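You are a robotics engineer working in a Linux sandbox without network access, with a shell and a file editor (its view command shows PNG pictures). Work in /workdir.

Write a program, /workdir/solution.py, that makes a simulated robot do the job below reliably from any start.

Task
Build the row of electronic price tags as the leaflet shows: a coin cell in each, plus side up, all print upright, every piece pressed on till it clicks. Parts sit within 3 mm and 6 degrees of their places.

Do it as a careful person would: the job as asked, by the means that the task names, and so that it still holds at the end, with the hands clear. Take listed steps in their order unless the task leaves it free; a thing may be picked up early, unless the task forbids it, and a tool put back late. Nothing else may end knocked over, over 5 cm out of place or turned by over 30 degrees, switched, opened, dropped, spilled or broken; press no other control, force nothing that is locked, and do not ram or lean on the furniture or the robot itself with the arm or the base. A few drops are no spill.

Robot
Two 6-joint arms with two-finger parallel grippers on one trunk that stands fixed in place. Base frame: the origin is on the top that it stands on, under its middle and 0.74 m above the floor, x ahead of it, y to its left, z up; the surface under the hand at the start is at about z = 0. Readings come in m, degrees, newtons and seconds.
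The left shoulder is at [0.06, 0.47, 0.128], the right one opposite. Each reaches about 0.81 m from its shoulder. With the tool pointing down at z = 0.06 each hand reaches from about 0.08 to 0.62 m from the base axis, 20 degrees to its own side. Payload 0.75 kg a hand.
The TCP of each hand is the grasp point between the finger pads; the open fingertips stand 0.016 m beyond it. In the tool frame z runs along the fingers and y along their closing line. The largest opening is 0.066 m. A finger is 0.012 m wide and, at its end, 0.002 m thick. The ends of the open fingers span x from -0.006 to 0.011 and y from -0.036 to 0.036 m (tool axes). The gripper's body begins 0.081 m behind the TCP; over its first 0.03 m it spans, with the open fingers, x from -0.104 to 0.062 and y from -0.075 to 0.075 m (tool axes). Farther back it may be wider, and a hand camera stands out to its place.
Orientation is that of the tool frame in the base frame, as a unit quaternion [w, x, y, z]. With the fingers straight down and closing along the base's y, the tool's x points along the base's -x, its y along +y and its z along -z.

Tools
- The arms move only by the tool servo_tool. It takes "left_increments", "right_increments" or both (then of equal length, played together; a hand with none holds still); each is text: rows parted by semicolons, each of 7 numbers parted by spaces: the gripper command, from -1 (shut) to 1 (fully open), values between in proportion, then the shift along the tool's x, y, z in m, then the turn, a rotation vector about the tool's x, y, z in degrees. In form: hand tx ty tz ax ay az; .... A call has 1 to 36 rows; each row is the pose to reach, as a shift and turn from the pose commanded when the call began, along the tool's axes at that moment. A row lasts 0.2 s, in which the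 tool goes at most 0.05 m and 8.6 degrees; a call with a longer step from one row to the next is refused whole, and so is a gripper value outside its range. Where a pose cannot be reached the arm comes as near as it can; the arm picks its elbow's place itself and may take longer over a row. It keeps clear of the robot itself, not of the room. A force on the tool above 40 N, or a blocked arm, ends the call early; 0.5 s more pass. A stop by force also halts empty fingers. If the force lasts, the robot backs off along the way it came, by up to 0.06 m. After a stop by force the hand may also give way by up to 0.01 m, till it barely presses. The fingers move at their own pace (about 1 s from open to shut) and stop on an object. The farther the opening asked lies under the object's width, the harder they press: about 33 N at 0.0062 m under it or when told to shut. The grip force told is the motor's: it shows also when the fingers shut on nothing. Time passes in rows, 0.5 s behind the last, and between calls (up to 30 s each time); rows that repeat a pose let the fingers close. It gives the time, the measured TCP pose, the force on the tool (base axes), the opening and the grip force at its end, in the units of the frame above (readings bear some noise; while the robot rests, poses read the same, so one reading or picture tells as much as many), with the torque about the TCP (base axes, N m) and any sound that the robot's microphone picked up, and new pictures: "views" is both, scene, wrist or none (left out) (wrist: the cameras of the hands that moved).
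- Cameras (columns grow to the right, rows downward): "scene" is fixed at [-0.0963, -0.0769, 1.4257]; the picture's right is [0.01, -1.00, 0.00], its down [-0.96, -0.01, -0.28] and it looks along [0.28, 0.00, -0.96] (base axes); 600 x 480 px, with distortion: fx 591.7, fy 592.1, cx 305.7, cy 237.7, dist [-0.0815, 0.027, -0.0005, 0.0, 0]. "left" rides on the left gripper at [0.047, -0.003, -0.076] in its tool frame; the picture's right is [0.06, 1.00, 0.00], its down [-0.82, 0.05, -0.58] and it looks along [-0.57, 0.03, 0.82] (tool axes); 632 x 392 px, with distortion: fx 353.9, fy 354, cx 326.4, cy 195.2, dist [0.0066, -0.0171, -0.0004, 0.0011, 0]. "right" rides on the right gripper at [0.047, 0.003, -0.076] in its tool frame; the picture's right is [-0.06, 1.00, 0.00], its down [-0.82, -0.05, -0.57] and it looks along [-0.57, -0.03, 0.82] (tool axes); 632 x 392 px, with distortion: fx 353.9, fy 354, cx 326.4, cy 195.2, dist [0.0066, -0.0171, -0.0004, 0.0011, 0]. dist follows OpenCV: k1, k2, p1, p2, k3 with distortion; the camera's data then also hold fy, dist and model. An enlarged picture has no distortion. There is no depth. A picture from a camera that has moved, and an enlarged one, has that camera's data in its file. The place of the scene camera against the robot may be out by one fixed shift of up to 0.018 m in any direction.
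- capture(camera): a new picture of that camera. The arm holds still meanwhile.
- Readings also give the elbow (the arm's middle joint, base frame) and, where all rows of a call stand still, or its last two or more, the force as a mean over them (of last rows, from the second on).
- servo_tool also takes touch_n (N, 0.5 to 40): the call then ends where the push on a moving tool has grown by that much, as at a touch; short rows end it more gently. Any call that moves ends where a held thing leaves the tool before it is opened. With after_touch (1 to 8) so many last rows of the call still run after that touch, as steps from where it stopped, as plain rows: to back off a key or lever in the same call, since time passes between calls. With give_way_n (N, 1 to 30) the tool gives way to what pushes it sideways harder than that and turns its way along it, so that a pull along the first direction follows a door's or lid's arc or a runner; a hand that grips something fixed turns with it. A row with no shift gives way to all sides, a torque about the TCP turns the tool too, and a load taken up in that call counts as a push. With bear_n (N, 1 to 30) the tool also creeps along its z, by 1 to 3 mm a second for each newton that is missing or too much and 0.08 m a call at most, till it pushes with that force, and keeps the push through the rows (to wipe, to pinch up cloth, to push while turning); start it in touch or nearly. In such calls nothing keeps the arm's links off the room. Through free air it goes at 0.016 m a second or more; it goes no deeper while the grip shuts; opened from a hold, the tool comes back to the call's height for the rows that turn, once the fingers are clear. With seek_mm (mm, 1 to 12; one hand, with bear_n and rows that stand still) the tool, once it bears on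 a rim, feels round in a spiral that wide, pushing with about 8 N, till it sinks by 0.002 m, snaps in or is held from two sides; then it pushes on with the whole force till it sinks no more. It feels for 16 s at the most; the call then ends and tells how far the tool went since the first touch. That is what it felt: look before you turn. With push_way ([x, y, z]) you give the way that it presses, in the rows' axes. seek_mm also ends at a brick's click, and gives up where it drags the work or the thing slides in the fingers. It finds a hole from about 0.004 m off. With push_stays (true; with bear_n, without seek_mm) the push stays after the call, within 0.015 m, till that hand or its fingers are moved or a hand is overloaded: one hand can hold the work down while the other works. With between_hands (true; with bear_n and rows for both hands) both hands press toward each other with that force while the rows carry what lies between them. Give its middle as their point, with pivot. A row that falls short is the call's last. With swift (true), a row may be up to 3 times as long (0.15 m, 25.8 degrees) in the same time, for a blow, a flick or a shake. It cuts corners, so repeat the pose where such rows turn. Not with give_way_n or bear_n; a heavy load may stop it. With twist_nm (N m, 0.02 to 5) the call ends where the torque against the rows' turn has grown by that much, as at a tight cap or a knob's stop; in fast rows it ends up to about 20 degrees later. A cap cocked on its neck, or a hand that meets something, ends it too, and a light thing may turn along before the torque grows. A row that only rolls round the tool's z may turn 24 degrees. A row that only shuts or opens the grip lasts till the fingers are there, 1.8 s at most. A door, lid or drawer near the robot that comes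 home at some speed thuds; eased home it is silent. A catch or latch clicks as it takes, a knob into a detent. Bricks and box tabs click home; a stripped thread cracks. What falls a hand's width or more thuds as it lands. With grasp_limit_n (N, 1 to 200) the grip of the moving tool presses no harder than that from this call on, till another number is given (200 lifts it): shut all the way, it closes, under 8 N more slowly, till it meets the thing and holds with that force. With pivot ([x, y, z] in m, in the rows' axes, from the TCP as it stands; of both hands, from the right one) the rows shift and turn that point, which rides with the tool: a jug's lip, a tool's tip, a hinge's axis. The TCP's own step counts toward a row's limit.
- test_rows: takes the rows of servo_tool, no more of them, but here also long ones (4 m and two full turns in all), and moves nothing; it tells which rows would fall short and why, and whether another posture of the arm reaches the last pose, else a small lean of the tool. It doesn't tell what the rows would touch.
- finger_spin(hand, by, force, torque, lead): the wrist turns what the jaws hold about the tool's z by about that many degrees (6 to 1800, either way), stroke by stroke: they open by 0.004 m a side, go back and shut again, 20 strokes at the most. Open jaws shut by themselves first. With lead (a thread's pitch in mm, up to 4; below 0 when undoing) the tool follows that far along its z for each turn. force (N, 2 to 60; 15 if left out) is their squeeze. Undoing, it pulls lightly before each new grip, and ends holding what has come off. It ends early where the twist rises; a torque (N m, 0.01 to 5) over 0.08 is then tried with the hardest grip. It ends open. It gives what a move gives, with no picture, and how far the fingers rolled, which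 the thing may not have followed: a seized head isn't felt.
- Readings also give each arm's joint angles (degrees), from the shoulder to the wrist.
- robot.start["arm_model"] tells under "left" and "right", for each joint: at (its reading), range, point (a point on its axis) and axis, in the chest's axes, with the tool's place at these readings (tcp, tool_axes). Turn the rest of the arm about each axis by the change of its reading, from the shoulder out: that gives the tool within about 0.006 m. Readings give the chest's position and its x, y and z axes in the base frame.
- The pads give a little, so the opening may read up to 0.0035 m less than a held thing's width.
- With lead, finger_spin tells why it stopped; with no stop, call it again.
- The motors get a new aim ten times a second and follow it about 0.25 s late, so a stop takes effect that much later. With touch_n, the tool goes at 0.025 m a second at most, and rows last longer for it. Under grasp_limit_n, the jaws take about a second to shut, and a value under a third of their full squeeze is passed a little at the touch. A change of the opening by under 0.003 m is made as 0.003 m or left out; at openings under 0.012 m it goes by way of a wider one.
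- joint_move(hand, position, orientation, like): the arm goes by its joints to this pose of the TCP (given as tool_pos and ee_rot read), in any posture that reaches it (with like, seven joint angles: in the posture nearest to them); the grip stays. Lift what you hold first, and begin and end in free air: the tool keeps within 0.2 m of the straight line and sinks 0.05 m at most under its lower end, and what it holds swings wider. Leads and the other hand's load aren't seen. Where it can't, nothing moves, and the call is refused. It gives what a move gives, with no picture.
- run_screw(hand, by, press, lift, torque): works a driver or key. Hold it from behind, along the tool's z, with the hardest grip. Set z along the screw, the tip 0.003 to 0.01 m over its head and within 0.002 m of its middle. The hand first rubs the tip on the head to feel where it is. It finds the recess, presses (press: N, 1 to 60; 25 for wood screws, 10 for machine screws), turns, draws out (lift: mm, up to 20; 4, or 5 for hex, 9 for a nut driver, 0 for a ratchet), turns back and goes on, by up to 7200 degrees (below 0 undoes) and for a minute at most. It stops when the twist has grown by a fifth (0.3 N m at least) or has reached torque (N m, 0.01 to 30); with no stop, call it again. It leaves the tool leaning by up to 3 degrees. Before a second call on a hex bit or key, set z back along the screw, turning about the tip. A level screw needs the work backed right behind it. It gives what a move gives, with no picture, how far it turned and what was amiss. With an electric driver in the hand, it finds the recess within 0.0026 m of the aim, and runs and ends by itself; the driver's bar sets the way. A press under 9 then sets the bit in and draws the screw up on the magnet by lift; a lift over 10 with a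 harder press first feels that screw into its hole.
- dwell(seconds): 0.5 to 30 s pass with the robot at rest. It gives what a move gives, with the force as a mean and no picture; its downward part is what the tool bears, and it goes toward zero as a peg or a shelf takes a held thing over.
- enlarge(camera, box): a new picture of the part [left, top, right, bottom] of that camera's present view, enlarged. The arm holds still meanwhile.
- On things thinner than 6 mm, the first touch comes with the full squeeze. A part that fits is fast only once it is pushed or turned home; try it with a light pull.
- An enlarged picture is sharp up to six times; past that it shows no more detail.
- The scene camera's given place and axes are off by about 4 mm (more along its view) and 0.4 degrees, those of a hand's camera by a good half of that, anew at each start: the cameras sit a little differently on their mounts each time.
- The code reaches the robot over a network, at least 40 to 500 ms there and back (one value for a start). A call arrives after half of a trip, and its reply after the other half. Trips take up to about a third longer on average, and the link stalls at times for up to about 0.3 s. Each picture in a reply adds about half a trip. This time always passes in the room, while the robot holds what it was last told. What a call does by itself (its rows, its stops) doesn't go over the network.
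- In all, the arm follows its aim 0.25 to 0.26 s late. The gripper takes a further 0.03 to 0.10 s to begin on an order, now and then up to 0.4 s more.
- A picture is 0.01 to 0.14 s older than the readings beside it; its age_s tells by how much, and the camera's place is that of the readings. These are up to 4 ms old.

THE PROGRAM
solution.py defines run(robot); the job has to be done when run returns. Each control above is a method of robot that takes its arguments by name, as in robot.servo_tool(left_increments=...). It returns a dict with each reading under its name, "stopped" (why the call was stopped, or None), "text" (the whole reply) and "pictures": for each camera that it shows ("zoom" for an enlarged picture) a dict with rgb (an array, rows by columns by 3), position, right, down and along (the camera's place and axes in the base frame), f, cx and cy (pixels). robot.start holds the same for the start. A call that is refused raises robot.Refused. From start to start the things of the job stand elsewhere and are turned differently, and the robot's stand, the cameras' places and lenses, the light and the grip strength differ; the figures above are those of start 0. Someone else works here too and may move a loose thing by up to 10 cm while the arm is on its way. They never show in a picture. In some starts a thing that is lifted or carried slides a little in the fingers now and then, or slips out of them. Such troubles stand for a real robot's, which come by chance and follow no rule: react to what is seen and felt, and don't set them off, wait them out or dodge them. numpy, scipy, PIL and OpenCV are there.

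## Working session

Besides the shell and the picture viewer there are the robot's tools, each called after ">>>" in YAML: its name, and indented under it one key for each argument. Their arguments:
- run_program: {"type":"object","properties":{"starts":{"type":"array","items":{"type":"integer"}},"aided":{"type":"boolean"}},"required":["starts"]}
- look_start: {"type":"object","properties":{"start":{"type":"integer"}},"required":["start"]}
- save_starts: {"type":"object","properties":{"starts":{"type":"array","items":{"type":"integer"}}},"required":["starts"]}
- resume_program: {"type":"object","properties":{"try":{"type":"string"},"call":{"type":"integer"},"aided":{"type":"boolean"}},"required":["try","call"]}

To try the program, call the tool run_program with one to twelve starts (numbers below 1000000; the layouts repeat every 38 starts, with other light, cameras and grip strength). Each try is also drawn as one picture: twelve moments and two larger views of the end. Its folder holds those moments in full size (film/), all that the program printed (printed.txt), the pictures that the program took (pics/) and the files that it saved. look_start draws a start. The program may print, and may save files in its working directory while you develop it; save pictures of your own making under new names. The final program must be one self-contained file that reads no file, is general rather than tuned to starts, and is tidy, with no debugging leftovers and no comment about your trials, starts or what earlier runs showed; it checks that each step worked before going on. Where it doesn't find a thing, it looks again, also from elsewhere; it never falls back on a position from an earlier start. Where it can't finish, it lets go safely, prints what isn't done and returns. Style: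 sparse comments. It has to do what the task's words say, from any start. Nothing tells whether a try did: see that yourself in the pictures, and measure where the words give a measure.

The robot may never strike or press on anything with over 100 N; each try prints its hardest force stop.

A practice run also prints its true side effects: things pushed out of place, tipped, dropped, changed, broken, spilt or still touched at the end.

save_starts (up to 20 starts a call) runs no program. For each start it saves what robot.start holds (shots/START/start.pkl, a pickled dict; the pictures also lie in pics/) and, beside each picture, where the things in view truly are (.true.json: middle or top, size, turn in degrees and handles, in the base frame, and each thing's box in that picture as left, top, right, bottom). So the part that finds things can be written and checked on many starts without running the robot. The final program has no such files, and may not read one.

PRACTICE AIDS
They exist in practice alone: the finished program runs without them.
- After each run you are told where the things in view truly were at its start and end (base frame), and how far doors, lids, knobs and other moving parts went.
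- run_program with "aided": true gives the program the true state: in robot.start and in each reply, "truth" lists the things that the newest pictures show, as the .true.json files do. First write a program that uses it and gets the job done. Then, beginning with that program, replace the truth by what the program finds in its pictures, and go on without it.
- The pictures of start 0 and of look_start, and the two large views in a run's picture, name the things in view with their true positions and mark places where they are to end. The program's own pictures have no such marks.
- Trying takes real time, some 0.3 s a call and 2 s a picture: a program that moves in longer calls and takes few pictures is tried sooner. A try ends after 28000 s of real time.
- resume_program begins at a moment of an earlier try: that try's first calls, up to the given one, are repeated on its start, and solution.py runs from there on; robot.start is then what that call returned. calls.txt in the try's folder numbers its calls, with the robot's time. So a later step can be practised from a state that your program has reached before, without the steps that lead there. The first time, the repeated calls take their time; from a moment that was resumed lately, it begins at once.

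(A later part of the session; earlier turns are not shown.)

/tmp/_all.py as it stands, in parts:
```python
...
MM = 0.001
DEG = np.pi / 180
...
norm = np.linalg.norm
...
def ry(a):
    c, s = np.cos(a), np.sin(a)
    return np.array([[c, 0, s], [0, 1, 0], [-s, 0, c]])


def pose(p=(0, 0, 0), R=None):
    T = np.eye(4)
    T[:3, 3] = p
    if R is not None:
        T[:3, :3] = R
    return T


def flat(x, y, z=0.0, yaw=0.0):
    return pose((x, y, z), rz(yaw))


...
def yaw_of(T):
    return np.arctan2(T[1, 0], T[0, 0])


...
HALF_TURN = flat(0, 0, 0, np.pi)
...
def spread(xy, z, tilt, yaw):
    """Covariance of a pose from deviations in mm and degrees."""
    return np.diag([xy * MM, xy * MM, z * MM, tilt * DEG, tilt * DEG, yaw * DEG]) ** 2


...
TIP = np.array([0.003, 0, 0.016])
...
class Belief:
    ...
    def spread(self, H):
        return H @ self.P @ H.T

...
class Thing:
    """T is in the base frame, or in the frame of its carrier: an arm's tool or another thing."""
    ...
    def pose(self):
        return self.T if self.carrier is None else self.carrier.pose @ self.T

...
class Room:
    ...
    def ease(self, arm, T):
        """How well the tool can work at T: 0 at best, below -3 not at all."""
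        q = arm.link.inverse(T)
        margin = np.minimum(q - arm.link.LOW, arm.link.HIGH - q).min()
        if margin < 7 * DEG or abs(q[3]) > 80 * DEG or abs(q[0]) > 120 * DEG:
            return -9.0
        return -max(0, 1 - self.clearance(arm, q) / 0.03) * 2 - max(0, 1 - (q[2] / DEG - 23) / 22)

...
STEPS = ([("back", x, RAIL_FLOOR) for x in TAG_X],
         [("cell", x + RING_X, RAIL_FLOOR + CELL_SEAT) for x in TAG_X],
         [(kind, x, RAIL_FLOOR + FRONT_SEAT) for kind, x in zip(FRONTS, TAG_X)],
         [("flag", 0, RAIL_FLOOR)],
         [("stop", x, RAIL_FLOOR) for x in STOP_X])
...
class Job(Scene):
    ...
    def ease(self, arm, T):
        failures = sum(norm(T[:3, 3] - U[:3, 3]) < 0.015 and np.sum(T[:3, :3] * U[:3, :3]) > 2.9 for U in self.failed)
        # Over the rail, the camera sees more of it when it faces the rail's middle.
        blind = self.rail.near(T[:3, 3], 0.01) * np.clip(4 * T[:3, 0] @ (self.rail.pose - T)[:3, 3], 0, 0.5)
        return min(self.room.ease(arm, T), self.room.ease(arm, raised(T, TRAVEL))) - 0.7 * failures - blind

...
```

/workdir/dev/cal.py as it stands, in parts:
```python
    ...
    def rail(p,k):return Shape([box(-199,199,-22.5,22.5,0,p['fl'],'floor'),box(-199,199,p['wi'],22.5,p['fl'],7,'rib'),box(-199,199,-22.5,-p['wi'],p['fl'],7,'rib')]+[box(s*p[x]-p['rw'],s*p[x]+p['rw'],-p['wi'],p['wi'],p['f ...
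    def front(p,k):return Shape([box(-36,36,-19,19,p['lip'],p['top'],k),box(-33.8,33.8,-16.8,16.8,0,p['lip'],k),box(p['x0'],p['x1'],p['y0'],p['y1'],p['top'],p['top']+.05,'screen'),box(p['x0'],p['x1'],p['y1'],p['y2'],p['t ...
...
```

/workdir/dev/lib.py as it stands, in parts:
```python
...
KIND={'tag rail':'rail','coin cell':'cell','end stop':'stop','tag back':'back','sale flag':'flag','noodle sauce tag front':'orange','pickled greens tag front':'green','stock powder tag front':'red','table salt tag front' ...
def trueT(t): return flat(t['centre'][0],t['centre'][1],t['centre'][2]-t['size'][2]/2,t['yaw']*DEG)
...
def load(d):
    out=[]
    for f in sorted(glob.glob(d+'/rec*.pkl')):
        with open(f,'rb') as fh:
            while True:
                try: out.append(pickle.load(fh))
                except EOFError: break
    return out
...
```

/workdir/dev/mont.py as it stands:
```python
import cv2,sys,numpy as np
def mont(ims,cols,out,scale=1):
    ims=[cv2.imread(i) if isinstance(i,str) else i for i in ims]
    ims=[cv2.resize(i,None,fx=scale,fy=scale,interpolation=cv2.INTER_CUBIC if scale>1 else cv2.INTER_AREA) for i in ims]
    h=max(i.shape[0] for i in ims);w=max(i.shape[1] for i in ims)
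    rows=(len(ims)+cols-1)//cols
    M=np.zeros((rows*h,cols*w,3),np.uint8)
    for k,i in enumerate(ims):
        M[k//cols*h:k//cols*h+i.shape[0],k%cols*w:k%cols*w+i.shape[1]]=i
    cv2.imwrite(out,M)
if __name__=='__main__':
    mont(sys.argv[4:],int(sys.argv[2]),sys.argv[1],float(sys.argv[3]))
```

```bash
cd /workdir/dev && cat log.py rec.py sub.py t21.py; cat cells.sh; wc -l mock.py
```

```text
KIND={'tag rail':'rail','coin cell':'cell','end stop':'stop','tag back':'back','sale flag':'flag','noodle sauce tag front':'orange','pickled greens tag front':'green','stock powder tag front':'red','table salt tag front':'black','cell stand':'stand'}
def trueT(t): return flat(t['centre'][0],t['centre'][1],t['foot_top_z'][0],t['yaw']*DEG)
np.set_printoptions(suppress=True,linewidth=200)
LOG=open('log.txt','w');CALLS=[0,0,0];LAST=[]
def trace(*a):
    if str(a[0]).startswith("     try") and a[4]<.75:return
    a=[np.r_[x[:3]/MM,x[3:]/DEG].round(1) if isinstance(x,np.ndarray) and x.shape==(6,) else x for x in a]
    print('%4d %4.0f p%d'%tuple(CALLS),*a,file=LOG,flush=True)
def _near(tr,t):
    c=[x for x in tr if KIND.get(x['name'])==t.kind]
    return min(c,key=lambda x:norm(np.array(x['centre'])-t.pose[:3,3])) if c else None
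def TRUTH(arm,thing,base,seat):
    tr=LAST;a,b=_near(tr,thing),_near(tr,base)
    if not(a and b):return ''
    B=trueT(b)
    if abs(wrap(yaw_of(B)-yaw_of(base.pose)))>2:B=B@HALF_TURN
    d=apply(inv(B@seat),[*a['centre'][:2],a['foot_top_z'][0]])/MM
    return 'true %.1f %.1f %.0f yaw %.0f tilt %d'%(*d,wrap((a['yaw']*DEG-yaw_of(B@seat))*2)/2/DEG,a['tilt'])


import pickle as _pk
class _Rec:
    def __init__(s,robot):
        s._r=robot;s.start=robot.start;s.Refused=robot.Refused;s._n=0;s._f=None;s._put('start',{},robot.start)
    def _put(s,name,k,r):
        r=dict(r);CALLS[0]+=name!='start';CALLS[1]=r.get('time_s',CALLS[1])
        if r.get('pictures'):
            CALLS[2]+=name!='start'
            r['pictures']={c:{**p,'rgb':cv2.imencode('.jpg',p['rgb'],[cv2.IMWRITE_JPEG_QUALITY,97,cv2.IMWRITE_JPEG_SAMPLING_FACTOR,cv2.IMWRITE_JPEG_SAMPLING_FACTOR_444])[1]} for c,p in r['pictures'].items()}
        s.note(name,k,r)
        if 'truth' in r:LAST[:]=r['truth']
        odd=[l for l in r.get('text','').splitlines() if not l.startswith(('left_','right_','chest','time','left joints','right joints','truth','stops so far'))]
        if name!='start' and(odd or r.get('stopped')) and(name!='capture' or 'heard' in r['text']):trace('!!',name,r.get('stopped'),' / '.join(odd)[:400])
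    def note(s,name,k,r=None):
        if s._f is None or s._f.tell()>30e6:
            s._f=open('rec%02d.pkl'%s._n,'wb');s._n+=1
        _pk.dump((name,k,r),s._f);s._f.flush()
    def __getattr__(s,name):
        def f(**k):
            r=getattr(s._r,name)(**k);s._put(name,k,r);return r
        return f
_view=Arm.view
def _v(a):
    v=_view(a);NOTE('state',dict(hand=a.hand,pose=a.pose,mount=a.mount,gap=a.gap,things=[(m.kind,m.pose,m.carrier is a,False,id(m)) for m in a.belief.members if isinstance(m,Thing)]));return v
Arm.view=_v
_run=run
def run(robot):
    global NOTE
    r=_Rec(robot);NOTE=r.note
    _run(r)
def sub(p,*pairs):
    p='/workdir/src/'+p;s=open(p).read()
    for a,b in pairs:
        assert s.count(a)==1,(p,a,s.count(a))
        s=s.replace(a,b)
    open(p,'w').write(s)
def cut(p,a,b,new):
    p='/workdir/src/'+p;s=open(p).read();i=s.index(a);j=s.index(b,i) if b else len(s)
    open(p,'w').write(s[:i]+new+s[j:])
from lib import *
import json
for n in range(38):
    st=pickle.load(open(f'/workdir/shots/{n}/start.pkl','rb'));tr={}
    for f in glob.glob(f'/workdir/shots/{n}/pics/*.true.json'):
        for t in json.load(open(f))['things']:tr[t['name'],tuple(t['centre'])]=t
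    class R:start=st
    j=Job(R);j.room.front[:]=.55;j.room.sides=[-.65,.65];j.rail.T=flat(5,5)
    for t in tr.values():
        k=KIND.get(t['name'])
        if k in(None,'rail','stand','cell'):continue
        T=trueT(t);d=min(norm(T[:2,3]-a.link.shoulder[:2]) for a in j.arms)
        if d>.2:continue
        th=Thing(j.belief,k,T,spread(1,1,1,1));s=max(j.picks(th),key=first);r=max(j.picks(th,True),key=first);G=r[2]
        sq=max((p for p in j.picks(th,True) if np.abs(p[2][:2,1]).max()>.99),key=first)
        rad=T[:2,3]-r[1].link.shoulder[:2]
        if s[0]<-1.5:print(n,k,'d %.3f'%d,'ang %d'%(np.arccos(abs(rad@T[:2,0])/d)/DEG),'direct %.1f square %.1f rough %.1f'%(s[0],sq[0],r[0]),'turn',round(np.arccos(abs(G[1,1]))/DEG),'tip',(apply(G,TIP)/MM).round()[0],'lean',round(180-tilt_of(G)/DEG))
#!/bin/bash
for r in "$@"; do echo $r; awk '/FELT.* cell/{f=$7} /pick miss cell/{p=$0;sub(/.*\[/,"",p);sub(/\].*/,"",p);c=1} /shut/&&c{printf "%s felt %s miss(%s) gap %s ",$1,f,p,$5;f="-";c=0;h=1} / held /&&h{s=$0;sub(/.*\[/,"",s);printf "held(%s ",s;h=0} / miss cell/&&!/pick/{m=$0;sub(/.*\[/,"",m);gsub(/True|yaw/,"",m)} / down /&&m{print "rest(" m,$6;m=""} /slipped/&&h{print "SLIP";h=0}' /workdir/runs/$r/log.txt | sed 's/  */ /g;s/( /(/g'; done
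106 mock.py
```

```bash
cd /workdir/dev && cat mock.py lib.py sm.py; ls ../shots | head -80 | tr '\n' ' '; ls ../runs
```

```text
"""Kinematic stand-in for smoke tests: python3 mock.py START [slip prob] [move prob]"""
import sys,os,pickle,json,glob,time,numpy as np
os.makedirs('/tmp/mock',exist_ok=True);os.chdir('/tmp/mock')
exec(compile(open('/workdir/solution.py').read(),'/workdir/solution.py','exec'))
KN={'tag rail':'rail','coin cell':'cell','end stop':'stop','tag back':'back','sale flag':'flag','noodle sauce tag front':'orange','pickled greens tag front':'green','stock powder tag front':'red','table salt tag front':'black','cell stand':'stand'}
class Mock:
    class Refused(Exception):pass
    def __init__(s,n,slip,move):
        s.rng=np.random.default_rng(n);s.slip,s.move=slip,move;st=pickle.load(open(f'/workdir/shots/{n%38}/start.pkl','rb'));tr={}
        for f in glob.glob(f'/workdir/shots/{n%38}/pics/*.true.json'):
            for t in json.load(open(f))['things']:tr[t['name'],tuple(t['centre'])]=t
        tT=lambda t:flat(*t['centre'][:2],t['foot_top_z'][0],t['yaw']*DEG)
        s.o=[dict(name=t['name'],k=KN[t['name']],T=tT(t),on=None,fix=False) for t in tr.values() if t['name'] in KN and t['name']!='cell stand']
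        c=[o['T'] for o in s.o if o['k']=='cell'];T=c[0].copy();T[:3,3]=np.mean([x[:3,3] for x in c],0)*(1,1,0);s.o.append(dict(name='cell stand',k='stand',T=T,on=None,fix=True))
        s.rail=[o for o in s.o if o['k']=='rail'][0];s.bg=[(Shape([box(-220,220,-50,50,0,3,'mat')]),raised(s.rail['T'],-.003))]
        x=max(o['T'][0,3] for o in s.o)+.09;s.bg.append((Shape([box(0,5,-440,440,0,265,'paper')]),pose((x,0,0),ry(.4))))
        s.t=0;s.a={};s.pic=st['pictures']
        for h in('left','right'):
            k=Linkage(st,h);T=pose(st[h+'_tool_pos'],Rotation.from_quat(np.roll(st[h+'_ee_rot'],-1)).as_matrix());p=st['pictures'][h]
            s.a[h]=dict(k=k,cmd=T,q=k.inverse(T),e=s.rng.normal(size=6)*Arm.OFFSET*.8,gap=.066,held=None,m=inv(T)@pose(p['position'],Rotation.from_matrix(np.c_[p['right'],p['down'],p['along']]).as_matrix()),dm=twist(s.rng.normal(size=6)*np.repeat([.001,.003],3)))
        s.start={**st,**s.reply(),'pictures':st['pictures'],'truth':s.truth()}
    def truth(s):return [dict(name=o['name'],centre=list(s.W(o)[:3,3]),foot_top_z=[s.W(o)[2,3]],yaw=yaw_of(s.W(o))/DEG,tilt=0) for o in s.o]
    def tool(s,a):return a['k'].forward(a['q']+a['e'])
    def W(s,o):return o['T'] if o['on'] is None else s.tool(o['on'])@o['T']
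    def reply(s,stopped=None,text=''):
        r=dict(time_s=s.t,stopped=stopped,text=text,pictures={})
        for h,a in s.a.items():
            T=a['k'].forward(a['q']);r.update({h+'_tool_pos':list(T[:3,3]),h+'_ee_rot':list(np.roll(Rotation.from_matrix(T[:3,:3]).as_quat(),1)),h+'_finger_gap':a['gap'],h+'_joint angles':[0]*7,h+'_force':[0,0,0],h+'_mean force':[0,0,0]})
        return r
    def seat(s,o):
        R=s.rail['T'];k=o['k'];B=[b['T'] for b in s.o if b['k']=='back' and b['fix']]
        S=[b@flat(RING_X*MM,0,CELL_SEAT*MM) for b in B] if k=='cell' else [b@flat(0,0,FRONT_SEAT*MM) for b in B] if k in FRONTS else [R@flat(x*MM,0,.004,y) for x in dict(back=TAG_X,stop=STOP_X,flag=[0]).get(k,[]) for y in(0,np.pi)]
        for T in S:
            d=offset(T,s.W(o))
            if abs(d[:2]).max()<.0011 and (abs(d[5])<.1 or k=='cell'):return T
    def support(s,o):
        T=s.seat(o)
        if T is not None:return T[2,3]+.001*(not o['fix'] and o['k']!='cell')
        if o['fix']:return o['T'][2,3]
        P=apply(s.W(o),np.r_[SHAPES[o['k']].corners*.6,np.zeros((1,3))]);z=0
        for sh,T in s.bg[:1]+[(SHAPES[b['k']],b['T']) for b in s.o if b is not o and b['on'] is None and(b['fix'] or b['k']=='rail')]:
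            if (np.abs(apply(inv(T),P))[:,:2]<sh.size[:2]/2).all(1).any():z=max(z,T[2,3]+(.006 if o['k']=='cell' and sh is SHAPES['back'] else sh.size[2]))
        return z
    def settle(s,o):
        T=s.W(o);o['on']=None;o['T']=T;o['T']=flat(*T[:2,3],s.support(o),yaw_of(T));o['fix']=o['k']=='cell' and s.seat(o) is not None
    def joint_move(s,hand,position,orientation,like=None):
        a=s.a[hand];a['cmd']=pose(position,Rotation.from_quat(np.roll(orientation,-1)).as_matrix());a['q']=a['k'].inverse(a['cmd']);s.t+=3;return s.reply()
    def servo_tool(s,**kw):
        h='left' if 'left_increments' in kw else 'right';a=s.a[h];rows=np.array([r.split() for r in kw[h+'_increments'].split(';')],float);text='';stop=None
        assert len(rows)<=36 and np.isfinite(rows).all();last=base=a['cmd'];q0=a['q']
        for r in rows:
            T=base@twist(r[1:]*np.repeat([1,DEG],3));d=offset(last,T);assert norm(d[:3])<.05 and norm(d[3:])<8.6*DEG;last=T;s.t+=.2
            if a['held'] and not a['held']['fix'] and norm(d[:3])>.01 and s.rng.random()<s.slip/10:
                o=a['held'];a['held']=None;o['T']=o['T']@flat(*s.rng.normal(size=2)*.01,0,s.rng.normal()*.4);s.settle(o);stop='left the tool';print('mock: slip',o['k']);break
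            a['cmd']=T;q=a['k'].inverse(T);c=q+np.array([0,.2,.55,0,-.1,0])*DEG+np.eye(6)[1]*1.9*DEG*norm((a['k'].chain(q)[1][3]-a['k'].shoulder)[:2])+s.rng.normal(size=6)*.04*DEG;a['q']=np.clip(a['q'],c-Arm.FRICTION,c+Arm.FRICTION)
        s.t+=.7;want=(rows[0,0]+1)*.033;tip=apply(s.tool(a),TIP);o=a['held'];deep=-tip[2]
        if o and not o['fix']:
            q1=a['q'];T0=s.tool(dict(a,q=q0))
            if norm((T0-s.tool(a))[:3,3])<.03 and len(rows)==8 and (rows[-1]==rows[-3]).all():a['q']=q0
            z=s.support(o);a['q']=q1;deep=z-s.W(o)[2,3]
        elif o:deep=o['T'][2,3]+.006-tip[2]
        elif a['gap']>.03:deep+=.004*any(b['k']=='stand' and (np.abs(apply(inv(b['T']),tip))[:2]<(.1,.02)).all() for b in s.o)
        elif a['gap']<.01:
            for b in s.o:
                if b['k'] not in('rail','stand') and (np.abs(apply(inv(b['T']),tip))[:2]<SHAPES[b['k']].size[:2]/2).all():
                    d=b['T'][2,3]+(.006 if b['k']=='back' else SHAPES[b['k']].size[2])-tip[2]
                    if d>deep:deep,o=d,b
        if deep>0:
            tq=a['k'].jacobian(a['q'])[:3].T@s.tool(a)[2,:3];F=deep/(tq@(tq/Arm.STIFFNESS));T=raised(s.tool(a),deep)
            if F>3:T0=s.tool(dict(a,q=q0));T0[2,3]=T[2,3];T=T0
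            a['q']=a['k'].inverse(T)-a['e']
            if o and o['k']!='cell' and not o['fix'] and F>14 and s.seat(o) is not None:o['T']=s.seat(o);o['on']=None;o['fix']=True;text='heard: snap'
        if a['held'] and want>a['gap']+.002:
            if not a['held']['fix']:s.settle(a['held'])
            a['held']=None
        if not a['held']:
            for o in s.o if want<a['gap'] else():
                sz=SHAPES[o['k']].size;p=apply(inv(o['T']),tip)
                if not o['fix'] and o['k']!='rail' and(np.abs(p[:2])<sz[:2]/2).all() and p[2]<sz[2] and want<sz[1]<a['gap']:
                    G=inv(s.tool(a))@o['T'];G[1,3]=0;o['T']=G;o['on']=a;a['held']=o;want=sz[1]-.001
            a['gap']=want
        if stop:a['cmd']=a['k'].forward(a['q'])
        if not a['held'] and len(rows)>5 and s.rng.random()<s.move:
            for o in s.o:
                if not o['fix'] and o['on'] is None and o['k'] not in('rail','cell') and norm(o['T'][:2,3]-tip[:2])<.03:
                    o['T']=o['T']@flat(*s.rng.uniform(-.07,.07,2),0,s.rng.normal()*.5);s.settle(o);print('mock: moved',o['k'])
        return s.reply(stop,text)
    def capture(s,camera):
        s.t+=.3
        if camera=='scene':return dict(text='',pictures={},truth=s.truth())
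        a=s.a[camera];p=s.pic[camera];C=s.tool(a)@a['m']@a['dm'];f=p['f'];K=2;v,u=(np.mgrid[:392*K,:632*K].astype('f4')+.5)/K-.5
        rays=np.stack([(u-p['cx'])/f,(v-p['cy'])/f,u*0+1],-1)@C[:3,:3].T.astype('f4');eye=C[:3,3];depth=np.where(rays[...,2]<-.01,-eye[2]/rays[...,2],9)
        im=(COLOUR['wood'].astype('f4')*(1+.05*np.sin((eye[0]+rays[...,0]*depth)*200))[...,None]).astype('f4')
        for sh,T in s.bg+[(SHAPES[o['k']],s.W(o)) for o in s.o]:
            Q=apply(inv(C)@T,np.r_[sh.corners,sh.corners+EZ*sh.size[2]] if sh.size[2]<.1 else sh.points)
            if Q[:,2].max()<.02:continue
            uv=(Q[:,:2]/np.maximum(Q[:,2:],.01)*f+(p['cx'],p['cy']))*K;lo,hi=np.clip([uv.min(0)-4,uv.max(0)+4],0,(632*K,392*K)).astype(int);w=np.s_[lo[1]:hi[1],lo[0]:hi[0]]
            if not depth[w].size:continue
            d,c=sh.cast(apply(inv(T),eye),rays[w].reshape(-1,3)@T[:3,:3]);d=d.reshape(depth[w].shape);m=d<depth[w];depth[w][m]=d[m];c=np.maximum(c,-160*c);im[w][m]=c.reshape(*d.shape,3)[m]
        im=cv2.resize(im,(632,392),interpolation=cv2.INTER_AREA)
        for o in finger_outlines(a['gap']):
            Q=apply(inv(a['m']@a['dm']),o);cv2.fillPoly(im,[np.int32(Q[:,:2]/Q[:,2:]*f+(p['cx'],p['cy']))],(25,25,25))
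        im=(cv2.GaussianBlur(im,(0,0),.6)+s.rng.normal(size=im.shape)*2).clip(0,255).astype('u1')
        return dict(text='',truth=s.truth(),pictures={camera:dict(rgb=im,f=f,cx=p['cx'],cy=p['cy'])})
m=Mock(int(sys.argv[1]),*(list(map(float,sys.argv[2:]))+[0,0])[:2]);t0=time.time();run(m)
print('mock: seated',sum(o['fix'] for o in m.o)-1,'of',len(m.o)-2,'sim',round(m.t),'real',round(time.time()-t0))
import glob,pickle,sys,time,os
_src=''.join(open(f).read() for f in sorted(glob.glob('/workdir/src/[a-y]_*.py')))
open('/tmp/_all.py','w').write(_src)
exec(compile(_src,'/tmp/_all.py','exec'))
from mont import mont
np.set_printoptions(suppress=True,precision=2,linewidth=200)
def qR(q): return Rotation.from_quat([q[1],q[2],q[3],q[0]]).as_matrix()
def toolT(r,h): return pose(r[h+'_tool_pos'],qR(r[h+'_ee_rot']))
def camT(p): return pose(p['position'],Rotation.from_matrix(np.c_[p['right'],p['down'],p['along']]).as_matrix())
KIND={'tag rail':'rail','coin cell':'cell','end stop':'stop','tag back':'back','sale flag':'flag','noodle sauce tag front':'orange','pickled greens tag front':'green','stock powder tag front':'red','table salt tag front':'black','cell stand':'stand'}
def trueT(t): return flat(t['centre'][0],t['centre'][1],t['centre'][2]-t['size'][2]/2,t['yaw']*DEG)
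def overlay(view,fits,S=2):
    im=cv2.resize(view.rgb[...,::-1].clip(0,255).astype('u1'),None,fx=S,fy=S,interpolation=cv2.INTER_CUBIC)
    for f in fits:
        if not hasattr(f,'edges'):continue
        for uv,ok in zip(f.edges.uv,f.edges.found):
            cv2.circle(im,tuple(int(v) for v in ((uv+.5)*S-.5)*8),6,(0,255,0) if ok else (0,0,255),-1,cv2.LINE_AA,3)
    return im
def show(x): return np.r_[x[:3]/MM,x[3:]/DEG]
def load(d):
    out=[]
    for f in sorted(glob.glob(d+'/rec*.pkl')):
        with open(f,'rb') as fh:
            while True:
                try: out.append(pickle.load(fh))
                except EOFError: break
    return out
def pic(r,c):
    p=r['pictures'][c];return {**p,'rgb':cv2.imdecode(p['rgb'],1)}
def rundir(n): return glob.glob('/workdir/runs/%03d_*'%n)[0]
def views(d):
    out=[]
    for n,k,r in load(d):
        if r and "left_tool_pos" in r:last=r
        if r and n!="start":
            for h in('left','right'):
                if h in r.get('pictures',{}):
                    p=pic(r,h);Tt=toolT(last,h);v=View(p,inv(Tt)@camT(p),last[h+"_finger_gap"]);v.last=last;v.T=Tt;v.hand=h;v.r=r;out.append(v)
    return out
def aims(d,h):
    L=load(d);k=Linkage(L[0][2],h);cur=toolT(L[0][2],h);q0=k.inverse(cur)
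    for n,kw,r in L:
        if n=='joint_move' and kw['hand']==h: cur=pose(kw['position'],qR(kw['orientation']));q0=k.inverse(toolT(r,h))
        if n=='servo_tool' and h+'_increments' in kw:
            rows=np.array([[float(x) for x in row.split()] for row in kw[h+'_increments'].split(';')])
            a0=k.inverse(cur);cur=cur@twist(rows[-1,1:]*np.repeat([1,DEG],3));q=k.inverse(toolT(r,h))
            yield dict(a0=a0,a=k.inverse(cur),q0=q0,q=q,rows=rows,kw=kw,r=r)
            q0=q
            if r['stopped']:cur=toolT(r,h)
def steps(d):
    """numbered calls with the state noted before each capture"""
    out=[];n=0
    for name,k,r in load(d):
        if name=='state':out[-1]['state']=k
        elif r is not None:
            n+=name!='start';out.append(dict(n=n,name=name,k=k,r=r))
    return out
def draw(s,edges=True,S=1):
    st=s['state'];v=View(pic(s['r'],st['hand']),st['mount'],st['gap'])
    im=cv2.resize(v.rgb[...,::-1].astype('u1'),None,fx=S,fy=S,interpolation=cv2.INTER_CUBIC)
    for kind,T,held,cov,_ in st['things'] if edges else():
        G=inv(st['pose'])@T;e=visible_edges(v,SHAPES[kind],G)
        for uv in v.project(apply(G,e[0]))[::2]:cv2.circle(im,tuple(int(x) for x in ((uv+.5)*S-.5)*8),5,(255,0,255) if held else (255,255,0),-1,cv2.LINE_AA,3)
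    cv2.putText(im,str(s['n']),(5,im.shape[0]-8),0,.7,(255,255,255),2);return im
def truths(d):
    tr=[]
    for n,k,r in load(d):
        for t in (r or {}).get('truth',[]):
            if KIND.get(t['name']) and all(o['name']!=t['name'] or norm(np.subtract(t['centre'],o['centre']))>.01 for o in tr):tr.append(t)
    return tr
"""compact digest of run logs: sm.py RUN_NUMBER|DIR..."""
import sys,re,glob,os
for a in sys.argv[1:]:
  for d in sorted(glob.glob('/workdir/runs/%03d_*'%int(a))) if a.isdigit() else ['/workdir/runs/'+a]:
    out=[];dn=0;pu=0;pk=0;felt=[]
    for l in open(d+'/log.txt'):
        w=l.split();n=w[0];t=' '.join(w[3:])
        if t.startswith('PLAN'):dn=pu=pk=0;n0=n
        elif t.startswith('pick miss'):pk+=1
        elif t.startswith('down'):dn+=1
        elif t.startswith('push'):pu+=1
        elif t.startswith('FELT'):felt.append(w[4][0]+w[5][0]+w[6])
        elif t.startswith("PUT") and w[4]=="cell":out.append("(%s)"%" ".join(w[-7:]).replace("yaw","y").replace("tilt","t"))
        elif t.startswith('SEATED'):out.append('%s:%s %d/%d/%d'%(n,w[4][:2],pk,dn,pu))
        elif t.startswith('RELAY'):out.append('R')
        elif t.startswith(('MISHAP','LOSE')) or t.startswith('located') and int(n)>40:out.append('\n  %s %s'%(n,t.replace('MISHAP ','M ').replace("a part wasn't where it had been seen",'notthere')[:60]))
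        elif t.startswith('!!') and ('stopped' in t or re.search('heard: (?!snap)',t) or 'reach' in t):out.append('\n  %s %s'%(n,re.sub(r'servo_tool |stopped in |the force on the tool passed its limit','',t)[:60]))
    print(os.path.basename(d),n,'calls:',' '.join(out))
    if os.environ.get('F'):print('  felt',*felt)
0 1 10 11 12 13 14 15 16 17 18 19 2 20 21 22 23 24 25 26 27 28 29 3 30 31 32 33 34 35 36 37 4 5 6 7 8 9 004_start1
005_start1
006_start1
007_start1
008_start1
009_start0
009_start12
009_start13
009_start17
009_start19
009_start2
009_start25
009_start3
009_start31
009_start34
009_start5
009_start9
010_start0
011_start0
012_start0
013_start0
014_start0
014_start1
014_start13
014_start16
014_start31
014_start5
015_start0
015_start13
015_start31
015_start5
016_start0
017_start0
018_start10
018_start20
018_start24
018_start7
019_start0
020_start0
020_start24
021_start0
021_start24
022_start1
022_start10
022_start24
022_start7
```

```bash
cd /workdir/dev && python3 t21.py; ls ../runs/022_start10 ../runs/022_start10/film
```

```text
3 back d 0.172 ang 66 direct -2.3 square -0.9 rough -0.9 turn 0 tip -22.0 lean 35
3 stop d 0.183 ang 72 direct -1.8 square -0.5 rough -0.5 turn 90 tip 0.0 lean 20
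5 stop d 0.131 ang 88 direct -9.0 square -1.7 rough -1.7 turn 90 tip 0.0 lean 20
7 black d 0.174 ang 84 direct -3.2 square -2.2 rough -1.3 turn 20 tip -22.0 lean 35
10 back d 0.134 ang 76 direct -9.0 square -8.2 rough -2.9 turn 35 tip -22.0 lean 35
10 flag d 0.161 ang 71 direct -4.7 square -0.7 rough -0.7 turn 90 tip 0.0 lean 20
10 stop d 0.151 ang 57 direct -4.8 square -1.7 rough -1.7 turn 90 tip 0.0 lean 20
11 black d 0.159 ang 67 direct -4.2 square -1.8 rough -1.1 turn 20 tip -22.0 lean 20
12 black d 0.174 ang 72 direct -2.7 square -0.9 rough -0.9 turn 0 tip -22.0 lean 35
13 back d 0.166 ang 65 direct -3.0 square -0.9 rough -0.9 turn 0 tip -22.0 lean 35
13 back d 0.155 ang 52 direct -2.9 square -0.9 rough -0.9 turn 0 tip 22.0 lean 35
15 red d 0.153 ang 29 direct -2.0 square -2.2 rough -1.5 turn 35 tip -6.0 lean 20
17 orange d 0.190 ang 78 direct -1.8 square -0.8 rough -0.8 turn 20 tip -6.0 lean 20
31 stop d 0.145 ang 87 direct -9.0 square -0.7 rough -0.7 turn 90 tip 0.0 lean 20
32 green d 0.173 ang 63 direct -2.0 square -0.8 rough -0.8 turn 0 tip -22.0 lean 20
../runs/022_start10:
calls.txt
film
film.png
log.txt
pics
printed.txt
rec00.pkl
solution.py

../runs/022_start10/film:
00_0s.png
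01_28s.png
02_57s.png
03_97s.png
04_138s.png
05_175s.png
06_220s.png
07_279s.png
08_348s.png
09_485s.png
10_606s.png
11_724s.png
```

View /workdir/shots/10/pics/000_scene.png

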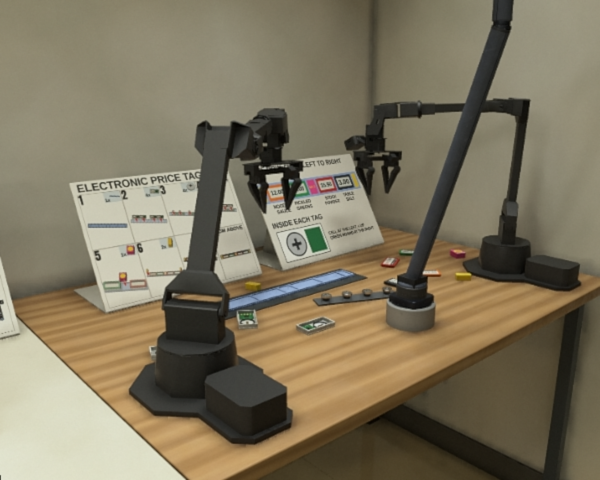

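```bash
cd /workdir/dev && ./cells.sh 022_start1 022_start24 022_start7 021_start0 021_start24; cat ../runs/022_start1/printed.txt | head; cat lg.sh t22.py
```

```text
022_start1
195 felt 1.6 miss(0.3 1.6 0.1) gap 0.0228 held(0.4 -1. -0.5 -1. -0.6 0.4] rest(-0.1 -0.6 -0.3 -0.6 -0. -0.2] true 0.1 0.4 0 1 tilt 1 0.93
226 felt 1.1 miss(0.1 0.7 -0.2) gap 0.0228 held(0.7 -0.7 0.2 -0.8 -0.1 0.4] rest(-0.3 0.6 0.3 -0. 0.1 0.1] true -0.0 1.4 0 1 tilt 3 0.95
256 felt 0.5 miss(1.3 0.1 0.6) gap 0.0228 held(0.6 -0.7 -1.4 -0.7 0.3 0.8] rest(-0.1 -0.7 -0.4 -0.9 0.2 0.2] true -0.0 -1.6 0 10 tilt 0 0.9
283 felt 0.7 miss(0.2 -0.3 0.1) gap 0.0228 held(-0.9 0.3 0.2 0. 0.6 0.1] 305 felt 0.2 miss(0.5 -0.8 -0.1) gap 0.0228 held(-0.8 -0.5 0.2 0.5 0.4 0.2] rest(0.4 -0.4 0.5 0.2 0.3 0.1] true -0.2 -0.7 0 1 tilt 1 0.95
022_start24
191 felt 1.8 miss(0.8 -1.4 -0.5) gap 0.0228 held(-0.8 -0.9 0.2 -0.9 0.1 0. ] rest(0.5 0.6 0.2 0.4 -0.2 0.1] true 0.5 1.8 0 0 tilt 3 0.93
224 felt 0.8 miss(-0.8 0.5 -0.5) gap 0.0228 held(-0.3 0.4 0.5 -0.9 -0.4 0.4] rest(0.2 -0.8 0.3 -0.3 -0.2 0. ] true 0.4 -0.3 0 0 tilt 2 0.92
254 felt 0.6 miss(1.6 -0.2 0.4) gap 0.0228 held(0.1 -1.7 -0.2 1.2 0.7 0.1] rest(0.1 -0.8 1.2 -1.1 -0.2 0.3] true -0.6 1.1 0 1 tilt 0 0.57
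297 felt 0.9 miss(-0.4 0.6 -0.5) gap 0.0228 held(-0.1 0.3 0.3 -1. -0.4 0.4] rest(0.9 0.1 0.5 -0. 0. -0.2] true 1.4 1.6 0 0 tilt 3 0.93
022_start7
201 felt 0.9 miss(0.7 -0.1 -0.6) gap 0.0229 held(-0.6 -0.7 0.6 -0.5 0. -0.1] rest(-0.1 0.5 -0.1 0.3 -0. 0. ] true -0.7 0.5 3 -1 tilt 1 0.95
228 felt 1.1 miss(-2.1 -0.5 -0.1) gap 0.0229 held(-0.2 2.1 -0.3 -1.1 -0.5 0.2] rest(0.6 0.6 0.6 0. 0.1 0.1] true 0.7 1.2 2 0 tilt 1 0.91
264 felt 0.4 miss(-0.6 -1. 0.7) gap 0.0229 held(265 538 p89 !! servo_tool stopped in row 3 (left hand): the held thing left the tool; the commanded pose is now the measured one stopped in row 3 (left hand): the held thing left the tool; the commanded pose is now the measured one 294 felt 0.3 miss(-0.3 -0.8 0.8) gap 0.0229 held(-0.1 0.7 0.1 -0.6 0.5 0.2] rest(-0.3 -0.1 0.8 0.1 -0. -0.2] true -0.5 1.7 1 -1 tilt 3 0.92
021_start0
225 felt 1.1 miss(1. -0.2 -0.8 -0.2 -0.3 -0.2) gap 0.0229 held(0.7 0.8 0.7 -0.6 0.3 0.3] rest(0.7 -0.7 0.7 0. 0.6 0.1] true 0.0 -1.4 1 1 tilt 1 0.84
258 felt 0.7 miss(-0.7 0.8 0. 0.2 0.1 -0.1) gap 0.0229 held(-0.1 -0.8 -0.3 -1.9 0. 0.1] rest(0.5 -1. -1.1 -0.1 -0.3 0.3] true 0.0 -0.4 0 0 tilt 1 0.58
rest(0.5 -1.2 -0. -0.3 0.1 0. ] true 1.1 -1.6 1 0 tilt 0 0.91
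294 felt 0.6 miss(-0.6 0.3 -0.6 -0.1 0.1 0. ) gap 0.0229 held(-0.1 0.1 0.6 0.8 -0.3 -0.2] rest(0.2 0.4 0.2 -0.2 -0.2 -0.2] true -0.0 0.4 0 0 tilt 0 0.96
334 felt 0.9 miss(0.6 -0.3 0. -0.1 -0.1 -0. ) gap 0.0229 held(-0.1 -0.2 -0.4 -1.2 -0.1 0.3] rest(-0.4 0. -0.9 0.1 -0. 0.2] true -1.0 0.3 0 0 tilt 1 0.9
rest(-0.3 0.3 -0. -0. -0. 0.5] true -1.0 0.3 0 0 tilt 0 0.78
021_start24
229 felt 2.5 miss(-1.9 0.2 -0.5 0.1 0.1 -0. ) gap 0.0228 held(-0.9 -0.4 0.2 -0.9 -0.5 0.4] rest(0.4 -1. -0.3 0.3 -0.2 0.1] true -0.2 -0.3 0 -1 tilt 3 0.87
258 felt 1.8 miss(1.5 -0.8 0.5 0.3 0.1 -0.2) gap 0.0228 held(-0.9 0.3 -0.9 -1.6 0. -0.2] rest(-0.2 -0.5 -1.3 -0. -0. 0. ] true -0.2 -0.3 0 -1 tilt 0 0.72
286 felt 0.3 miss(-0. 1. 0.1 -0.2 -0.2 0.2) gap 0.0228 held(0.5 -1.3 0. 0.9 0.5 0.2] rest(-0.1 0.5 0.3 -0.4 0. -0. ] true 0.1 1.5 0 0 tilt 0 0.96
321 felt 1.0 miss(-0.7 0.4 0.4 0.1 -0.1 0.1) gap 0.0228 held(322 540 p112 !! servo_tool stopped in row 3 (left hand): the held thing left the tool; the commanded pose is now the measured one stopped in row 3 (left hand): the held thing left the tool; the commanded pose is now the measured one #!/bin/bash
# lg.sh RUN from to [pattern to drop]
awk -v a=$2 -v b=$3 '$1>=a && $1<=b' /workdir/runs/$1/log.txt | grep -vE "${4:-see }" | awk '{$2="";$3="";print}' | sed 's/  */ /g;s/\[ /[/g;s/ \]/]/g;s/True/T/g;s/False/F/g' | cut -c1-120
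from lib import *
def job_at(run,n):
    S=steps('../runs/'+run)
    class R:start={**S[0]['r'],'pictures':{c:pic(S[0]['r'],c) for c in S[0]['r']['pictures']}}
    j=Job(R);st=[s for s in S if s['n']<=n and 'state' in s][-1]['state'];j.room.front[:]=.52;j.room.bare[:]=True
    for k,T,held,_,_ in st['things']:
        if k=='rail':j.rail.T=T;j.things.append(j.rail)
        elif k=='stand':j.stand.T=T;j.things.append(j.stand)
        else:j.things.append(Thing(j.belief,k,T,spread(1,1,1,1)))
    return j
if __name__=='__main__':
    j=job_at('022_start7',312)
    c=[t for t in j.things if t.kind=='cell' and norm(t.pose[:2,3]-(.22,-.009))<.005][-1]
    print(c.pose.round(3));j.things=[j.stand,j.rail,c]
    for sc,a,G in sorted(j.picks(c,True),key=first,reverse=True)[:5]:print(round(sc,2),a.hand,round(j.hindrance(c,G),1),a.link.inverse(c.pose@G)/DEG)
    seat=flat(.045,0,.007)
    print([(round(s,2),a.hand) for s,a,G in j.puts('cell',seat)])
    print(j.relay(c,j.picks(c,True),j.puts('cell',seat))[0])
```

```bash
cd /workdir/dev && cat > t23.py <<'E'
from lib import *
import json
def job(n):
    st=pickle.load(open(f'/workdir/shots/{n}/start.pkl','rb'));tr={}
    for f in glob.glob(f'/workdir/shots/{n}/pics/*.true.json'):
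        for t in json.load(open(f))['things']:tr[t['name'],tuple(t['centre'])]=t
    class R:start=st
    j=Job(R);j.room.front[:]=.6;j.room.sides=[-.65,.65];j.room.bare[:]=True
    for t in tr.values():
        k=KIND.get(t['name'])
        if k is None:continue
        T=trueT(t)
        if k=='rail':j.rail.T=T@HALF_TURN if T[1,0]>0 else T;j.things.append(j.rail)
        elif k!='stand':j.things.append(Thing(j.belief,k,T,spread(1,1,1,1)))
    return j,tr
if __name__=='__main__':
  for n in range(38):
    j,tr=job(n);out=[]
    for k,x,z in STEPS[1]:
        S=j.rail.pose@flat(x*MM,0,z*MM);d=min(norm(S[:2,3]-a.link.shoulder[:2]) for a in j.arms)
        sc=[max(j.room.ease(a,S@flat(0,0,.002,(90+t)*DEG+h)@pose(R=ry(np.pi+l*DEG*s))@pose(-TIP)) for a in j.arms for h in(0,np.pi) for s in(1,-1) for t in ts) for l,ts in((0,[0]),(10,[0]),(10,[0,30,-30]))]
        if sc[0]<-.6:out.append('x%d d%.3f %s'%(x,d,np.round(sc,1)))
    print(n,j.rail.pose[:2,3].round(2),round(yaw_of(j.rail.pose)/DEG),*out)
E
python3 t23.py
```

```text
0 [ 0.38 -0.05] -92
1 [ 0.36 -0.01] -92
2 [ 0.37 -0.08] -91
3 [0.12 0.  ] -92
4 [ 0.35 -0.03] -91
5 [0.29 0.  ] -89
6 [ 0.37 -0.01] -88
7 [0.41 0.04] -94
8 [0.35 0.01] -86
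9 [ 0.38 -0.02] -88
10 [0.31 0.07] -91
11 [ 0.43 -0.06] -107 x-69 d0.609 [-9.  -0.1 -0.1]
12 [ 0.23 -0.04] -91
13 [ 0.32 -0.05] -87
14 [ 0.37 -0.17] -92
15 [ 0.36 -0.06] -84
16 [ 0.37 -0.04] -88
17 [0.34 0.  ] -90
18 [ 0.35 -0.01] -90
19 [0.46 0.02] -101 x45 d0.590 [-0.6  0.   0. ]
20 [0.48 0.05] -92 x45 d0.625 [-9.  -9.  -0.5]
21 [0.34 0.  ] -90
22 [ 0.47 -0.07] -92 x-69 d0.625 [-9.  -9.  -0.5]
23 [ 0.39 -0.05] -90
24 [0.37 0.06] -82
25 [0.36 0.13] -96
26 [0.33 0.02] -92
27 [ 0.42 -0.03] -102
28 [ 0.39 -0.05] -90
29 [ 0.39 -0.05] -90
30 [ 0.39 -0.05] -90
31 [ 0.35 -0.08] -88
32 [0.32 0.08] -91
33 [ 0.38 -0.05] -91
34 [0.44 0.09] -91
35 [ 0.39 -0.05] -90
36 [0.34 0.  ] -90
37 [0.39 0.  ] -90
```

View /workdir/shots/7/pics/000_scene.png

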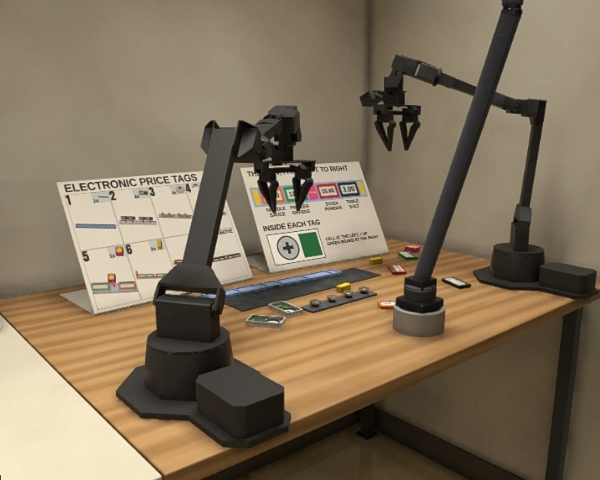

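```bash
cd /workdir/dev && grep -E "PLAN|RELAY|MISHAP|located" ../runs/022_start7/log.txt | cut -c1-110 | head -40; python3 - <<'E'
import json,glob
for n in (7,20,22):
  for f in glob.glob(f'/workdir/shots/{n}/pics/*scene.true.json'):
    print(n,[(t['name'],t['centre'],t['yaw']) for t in json.load(open(f))['things'] if not any(k in t['name'] for k in('front','back','cell','stop','flag'))])
E
```

```text
  32  105 p14    located rail [0.413 0.041 0.   ] 0.81
  32  105 p14    located stand [0.222 0.003 0.   ] 0.84
  32  105 p14 PLAN back [0.215 0.211 0.001] -0.057 left -0.23
  61  174 p23 PLAN back [0.25  0.134 0.001] 0.057 left -0.8
 102  249 p34 PLAN back [0.307 0.326 0.   ] -0.135 left -0.97
 132  305 p43 PLAN back [0.189 0.382 0.   ] 0.135 right -9.0
 132  305 p43 RELAY -1.27 left [0.12 0.04 0.  ]
 151  342 p49 PLAN back [ 0.12   0.04  -0.001] 0.135 right 0.0
 180  399 p58 PLAN cell [0.222 0.025 0.014] 0.123 right -0.21
 215  452 p71 PLAN cell [0.223 0.075 0.014] -0.069 left -0.21
 246  509 p83 PLAN cell [ 0.222 -0.025  0.014] -0.147 left -0.21
 265  538 p89 MISHAP the part slipped
 271  549 p91 PLAN cell [ 0.222 -0.075  0.013] -0.147 left -0.45
 312  611 p107 PLAN cell [ 0.22  -0.009  0.008] 0.045 left -12.21
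 312  611 p107 RELAY -9.15 left [0.14 0.02 0.  ]
 312  611 p107 MISHAP a cell part is out of reach
 372  768 p135 PLAN cell [ 0.22  -0.013  0.007] 0.045 left -10.71
 372  768 p135 RELAY -9.16 left [0.14 0.02 0.  ]
 372  768 p135 MISHAP a cell part is out of reach
 400  846 p148 PLAN cell [ 0.399 -0.064  0.007] 0.045 right -12.21
 400  846 p148 RELAY -12.2 right [ 0.26 -0.16  0.  ]
 400  846 p148 MISHAP a cell part is out of reach
 400  846 p148 PLAN cell [ 0.221 -0.013  0.006] 0.045 right -12.21
 400  846 p148 RELAY -9.16 left [0.14 0.02 0.  ]
 400  846 p148 MISHAP a cell part is out of reach
7 [('tag rail', [0.41, 0.043, 0.006], 86.0), ('rubber mat', [0.356, -0.013, 0.002], -89.0)]
20 [('tag rail', [0.477, 0.048, 0.004], 88.0), ('rubber mat', [0.37, 0.024, 0.002], -92.0), ('price tag chart', [0.645, -0.27, 0.133], -87.0), ('price tag leaflet', [0.658, 0.244, 0.133], -90.0)]
22 [('tag rail', [0.473, -0.072, 0.006], 88.0)]
```

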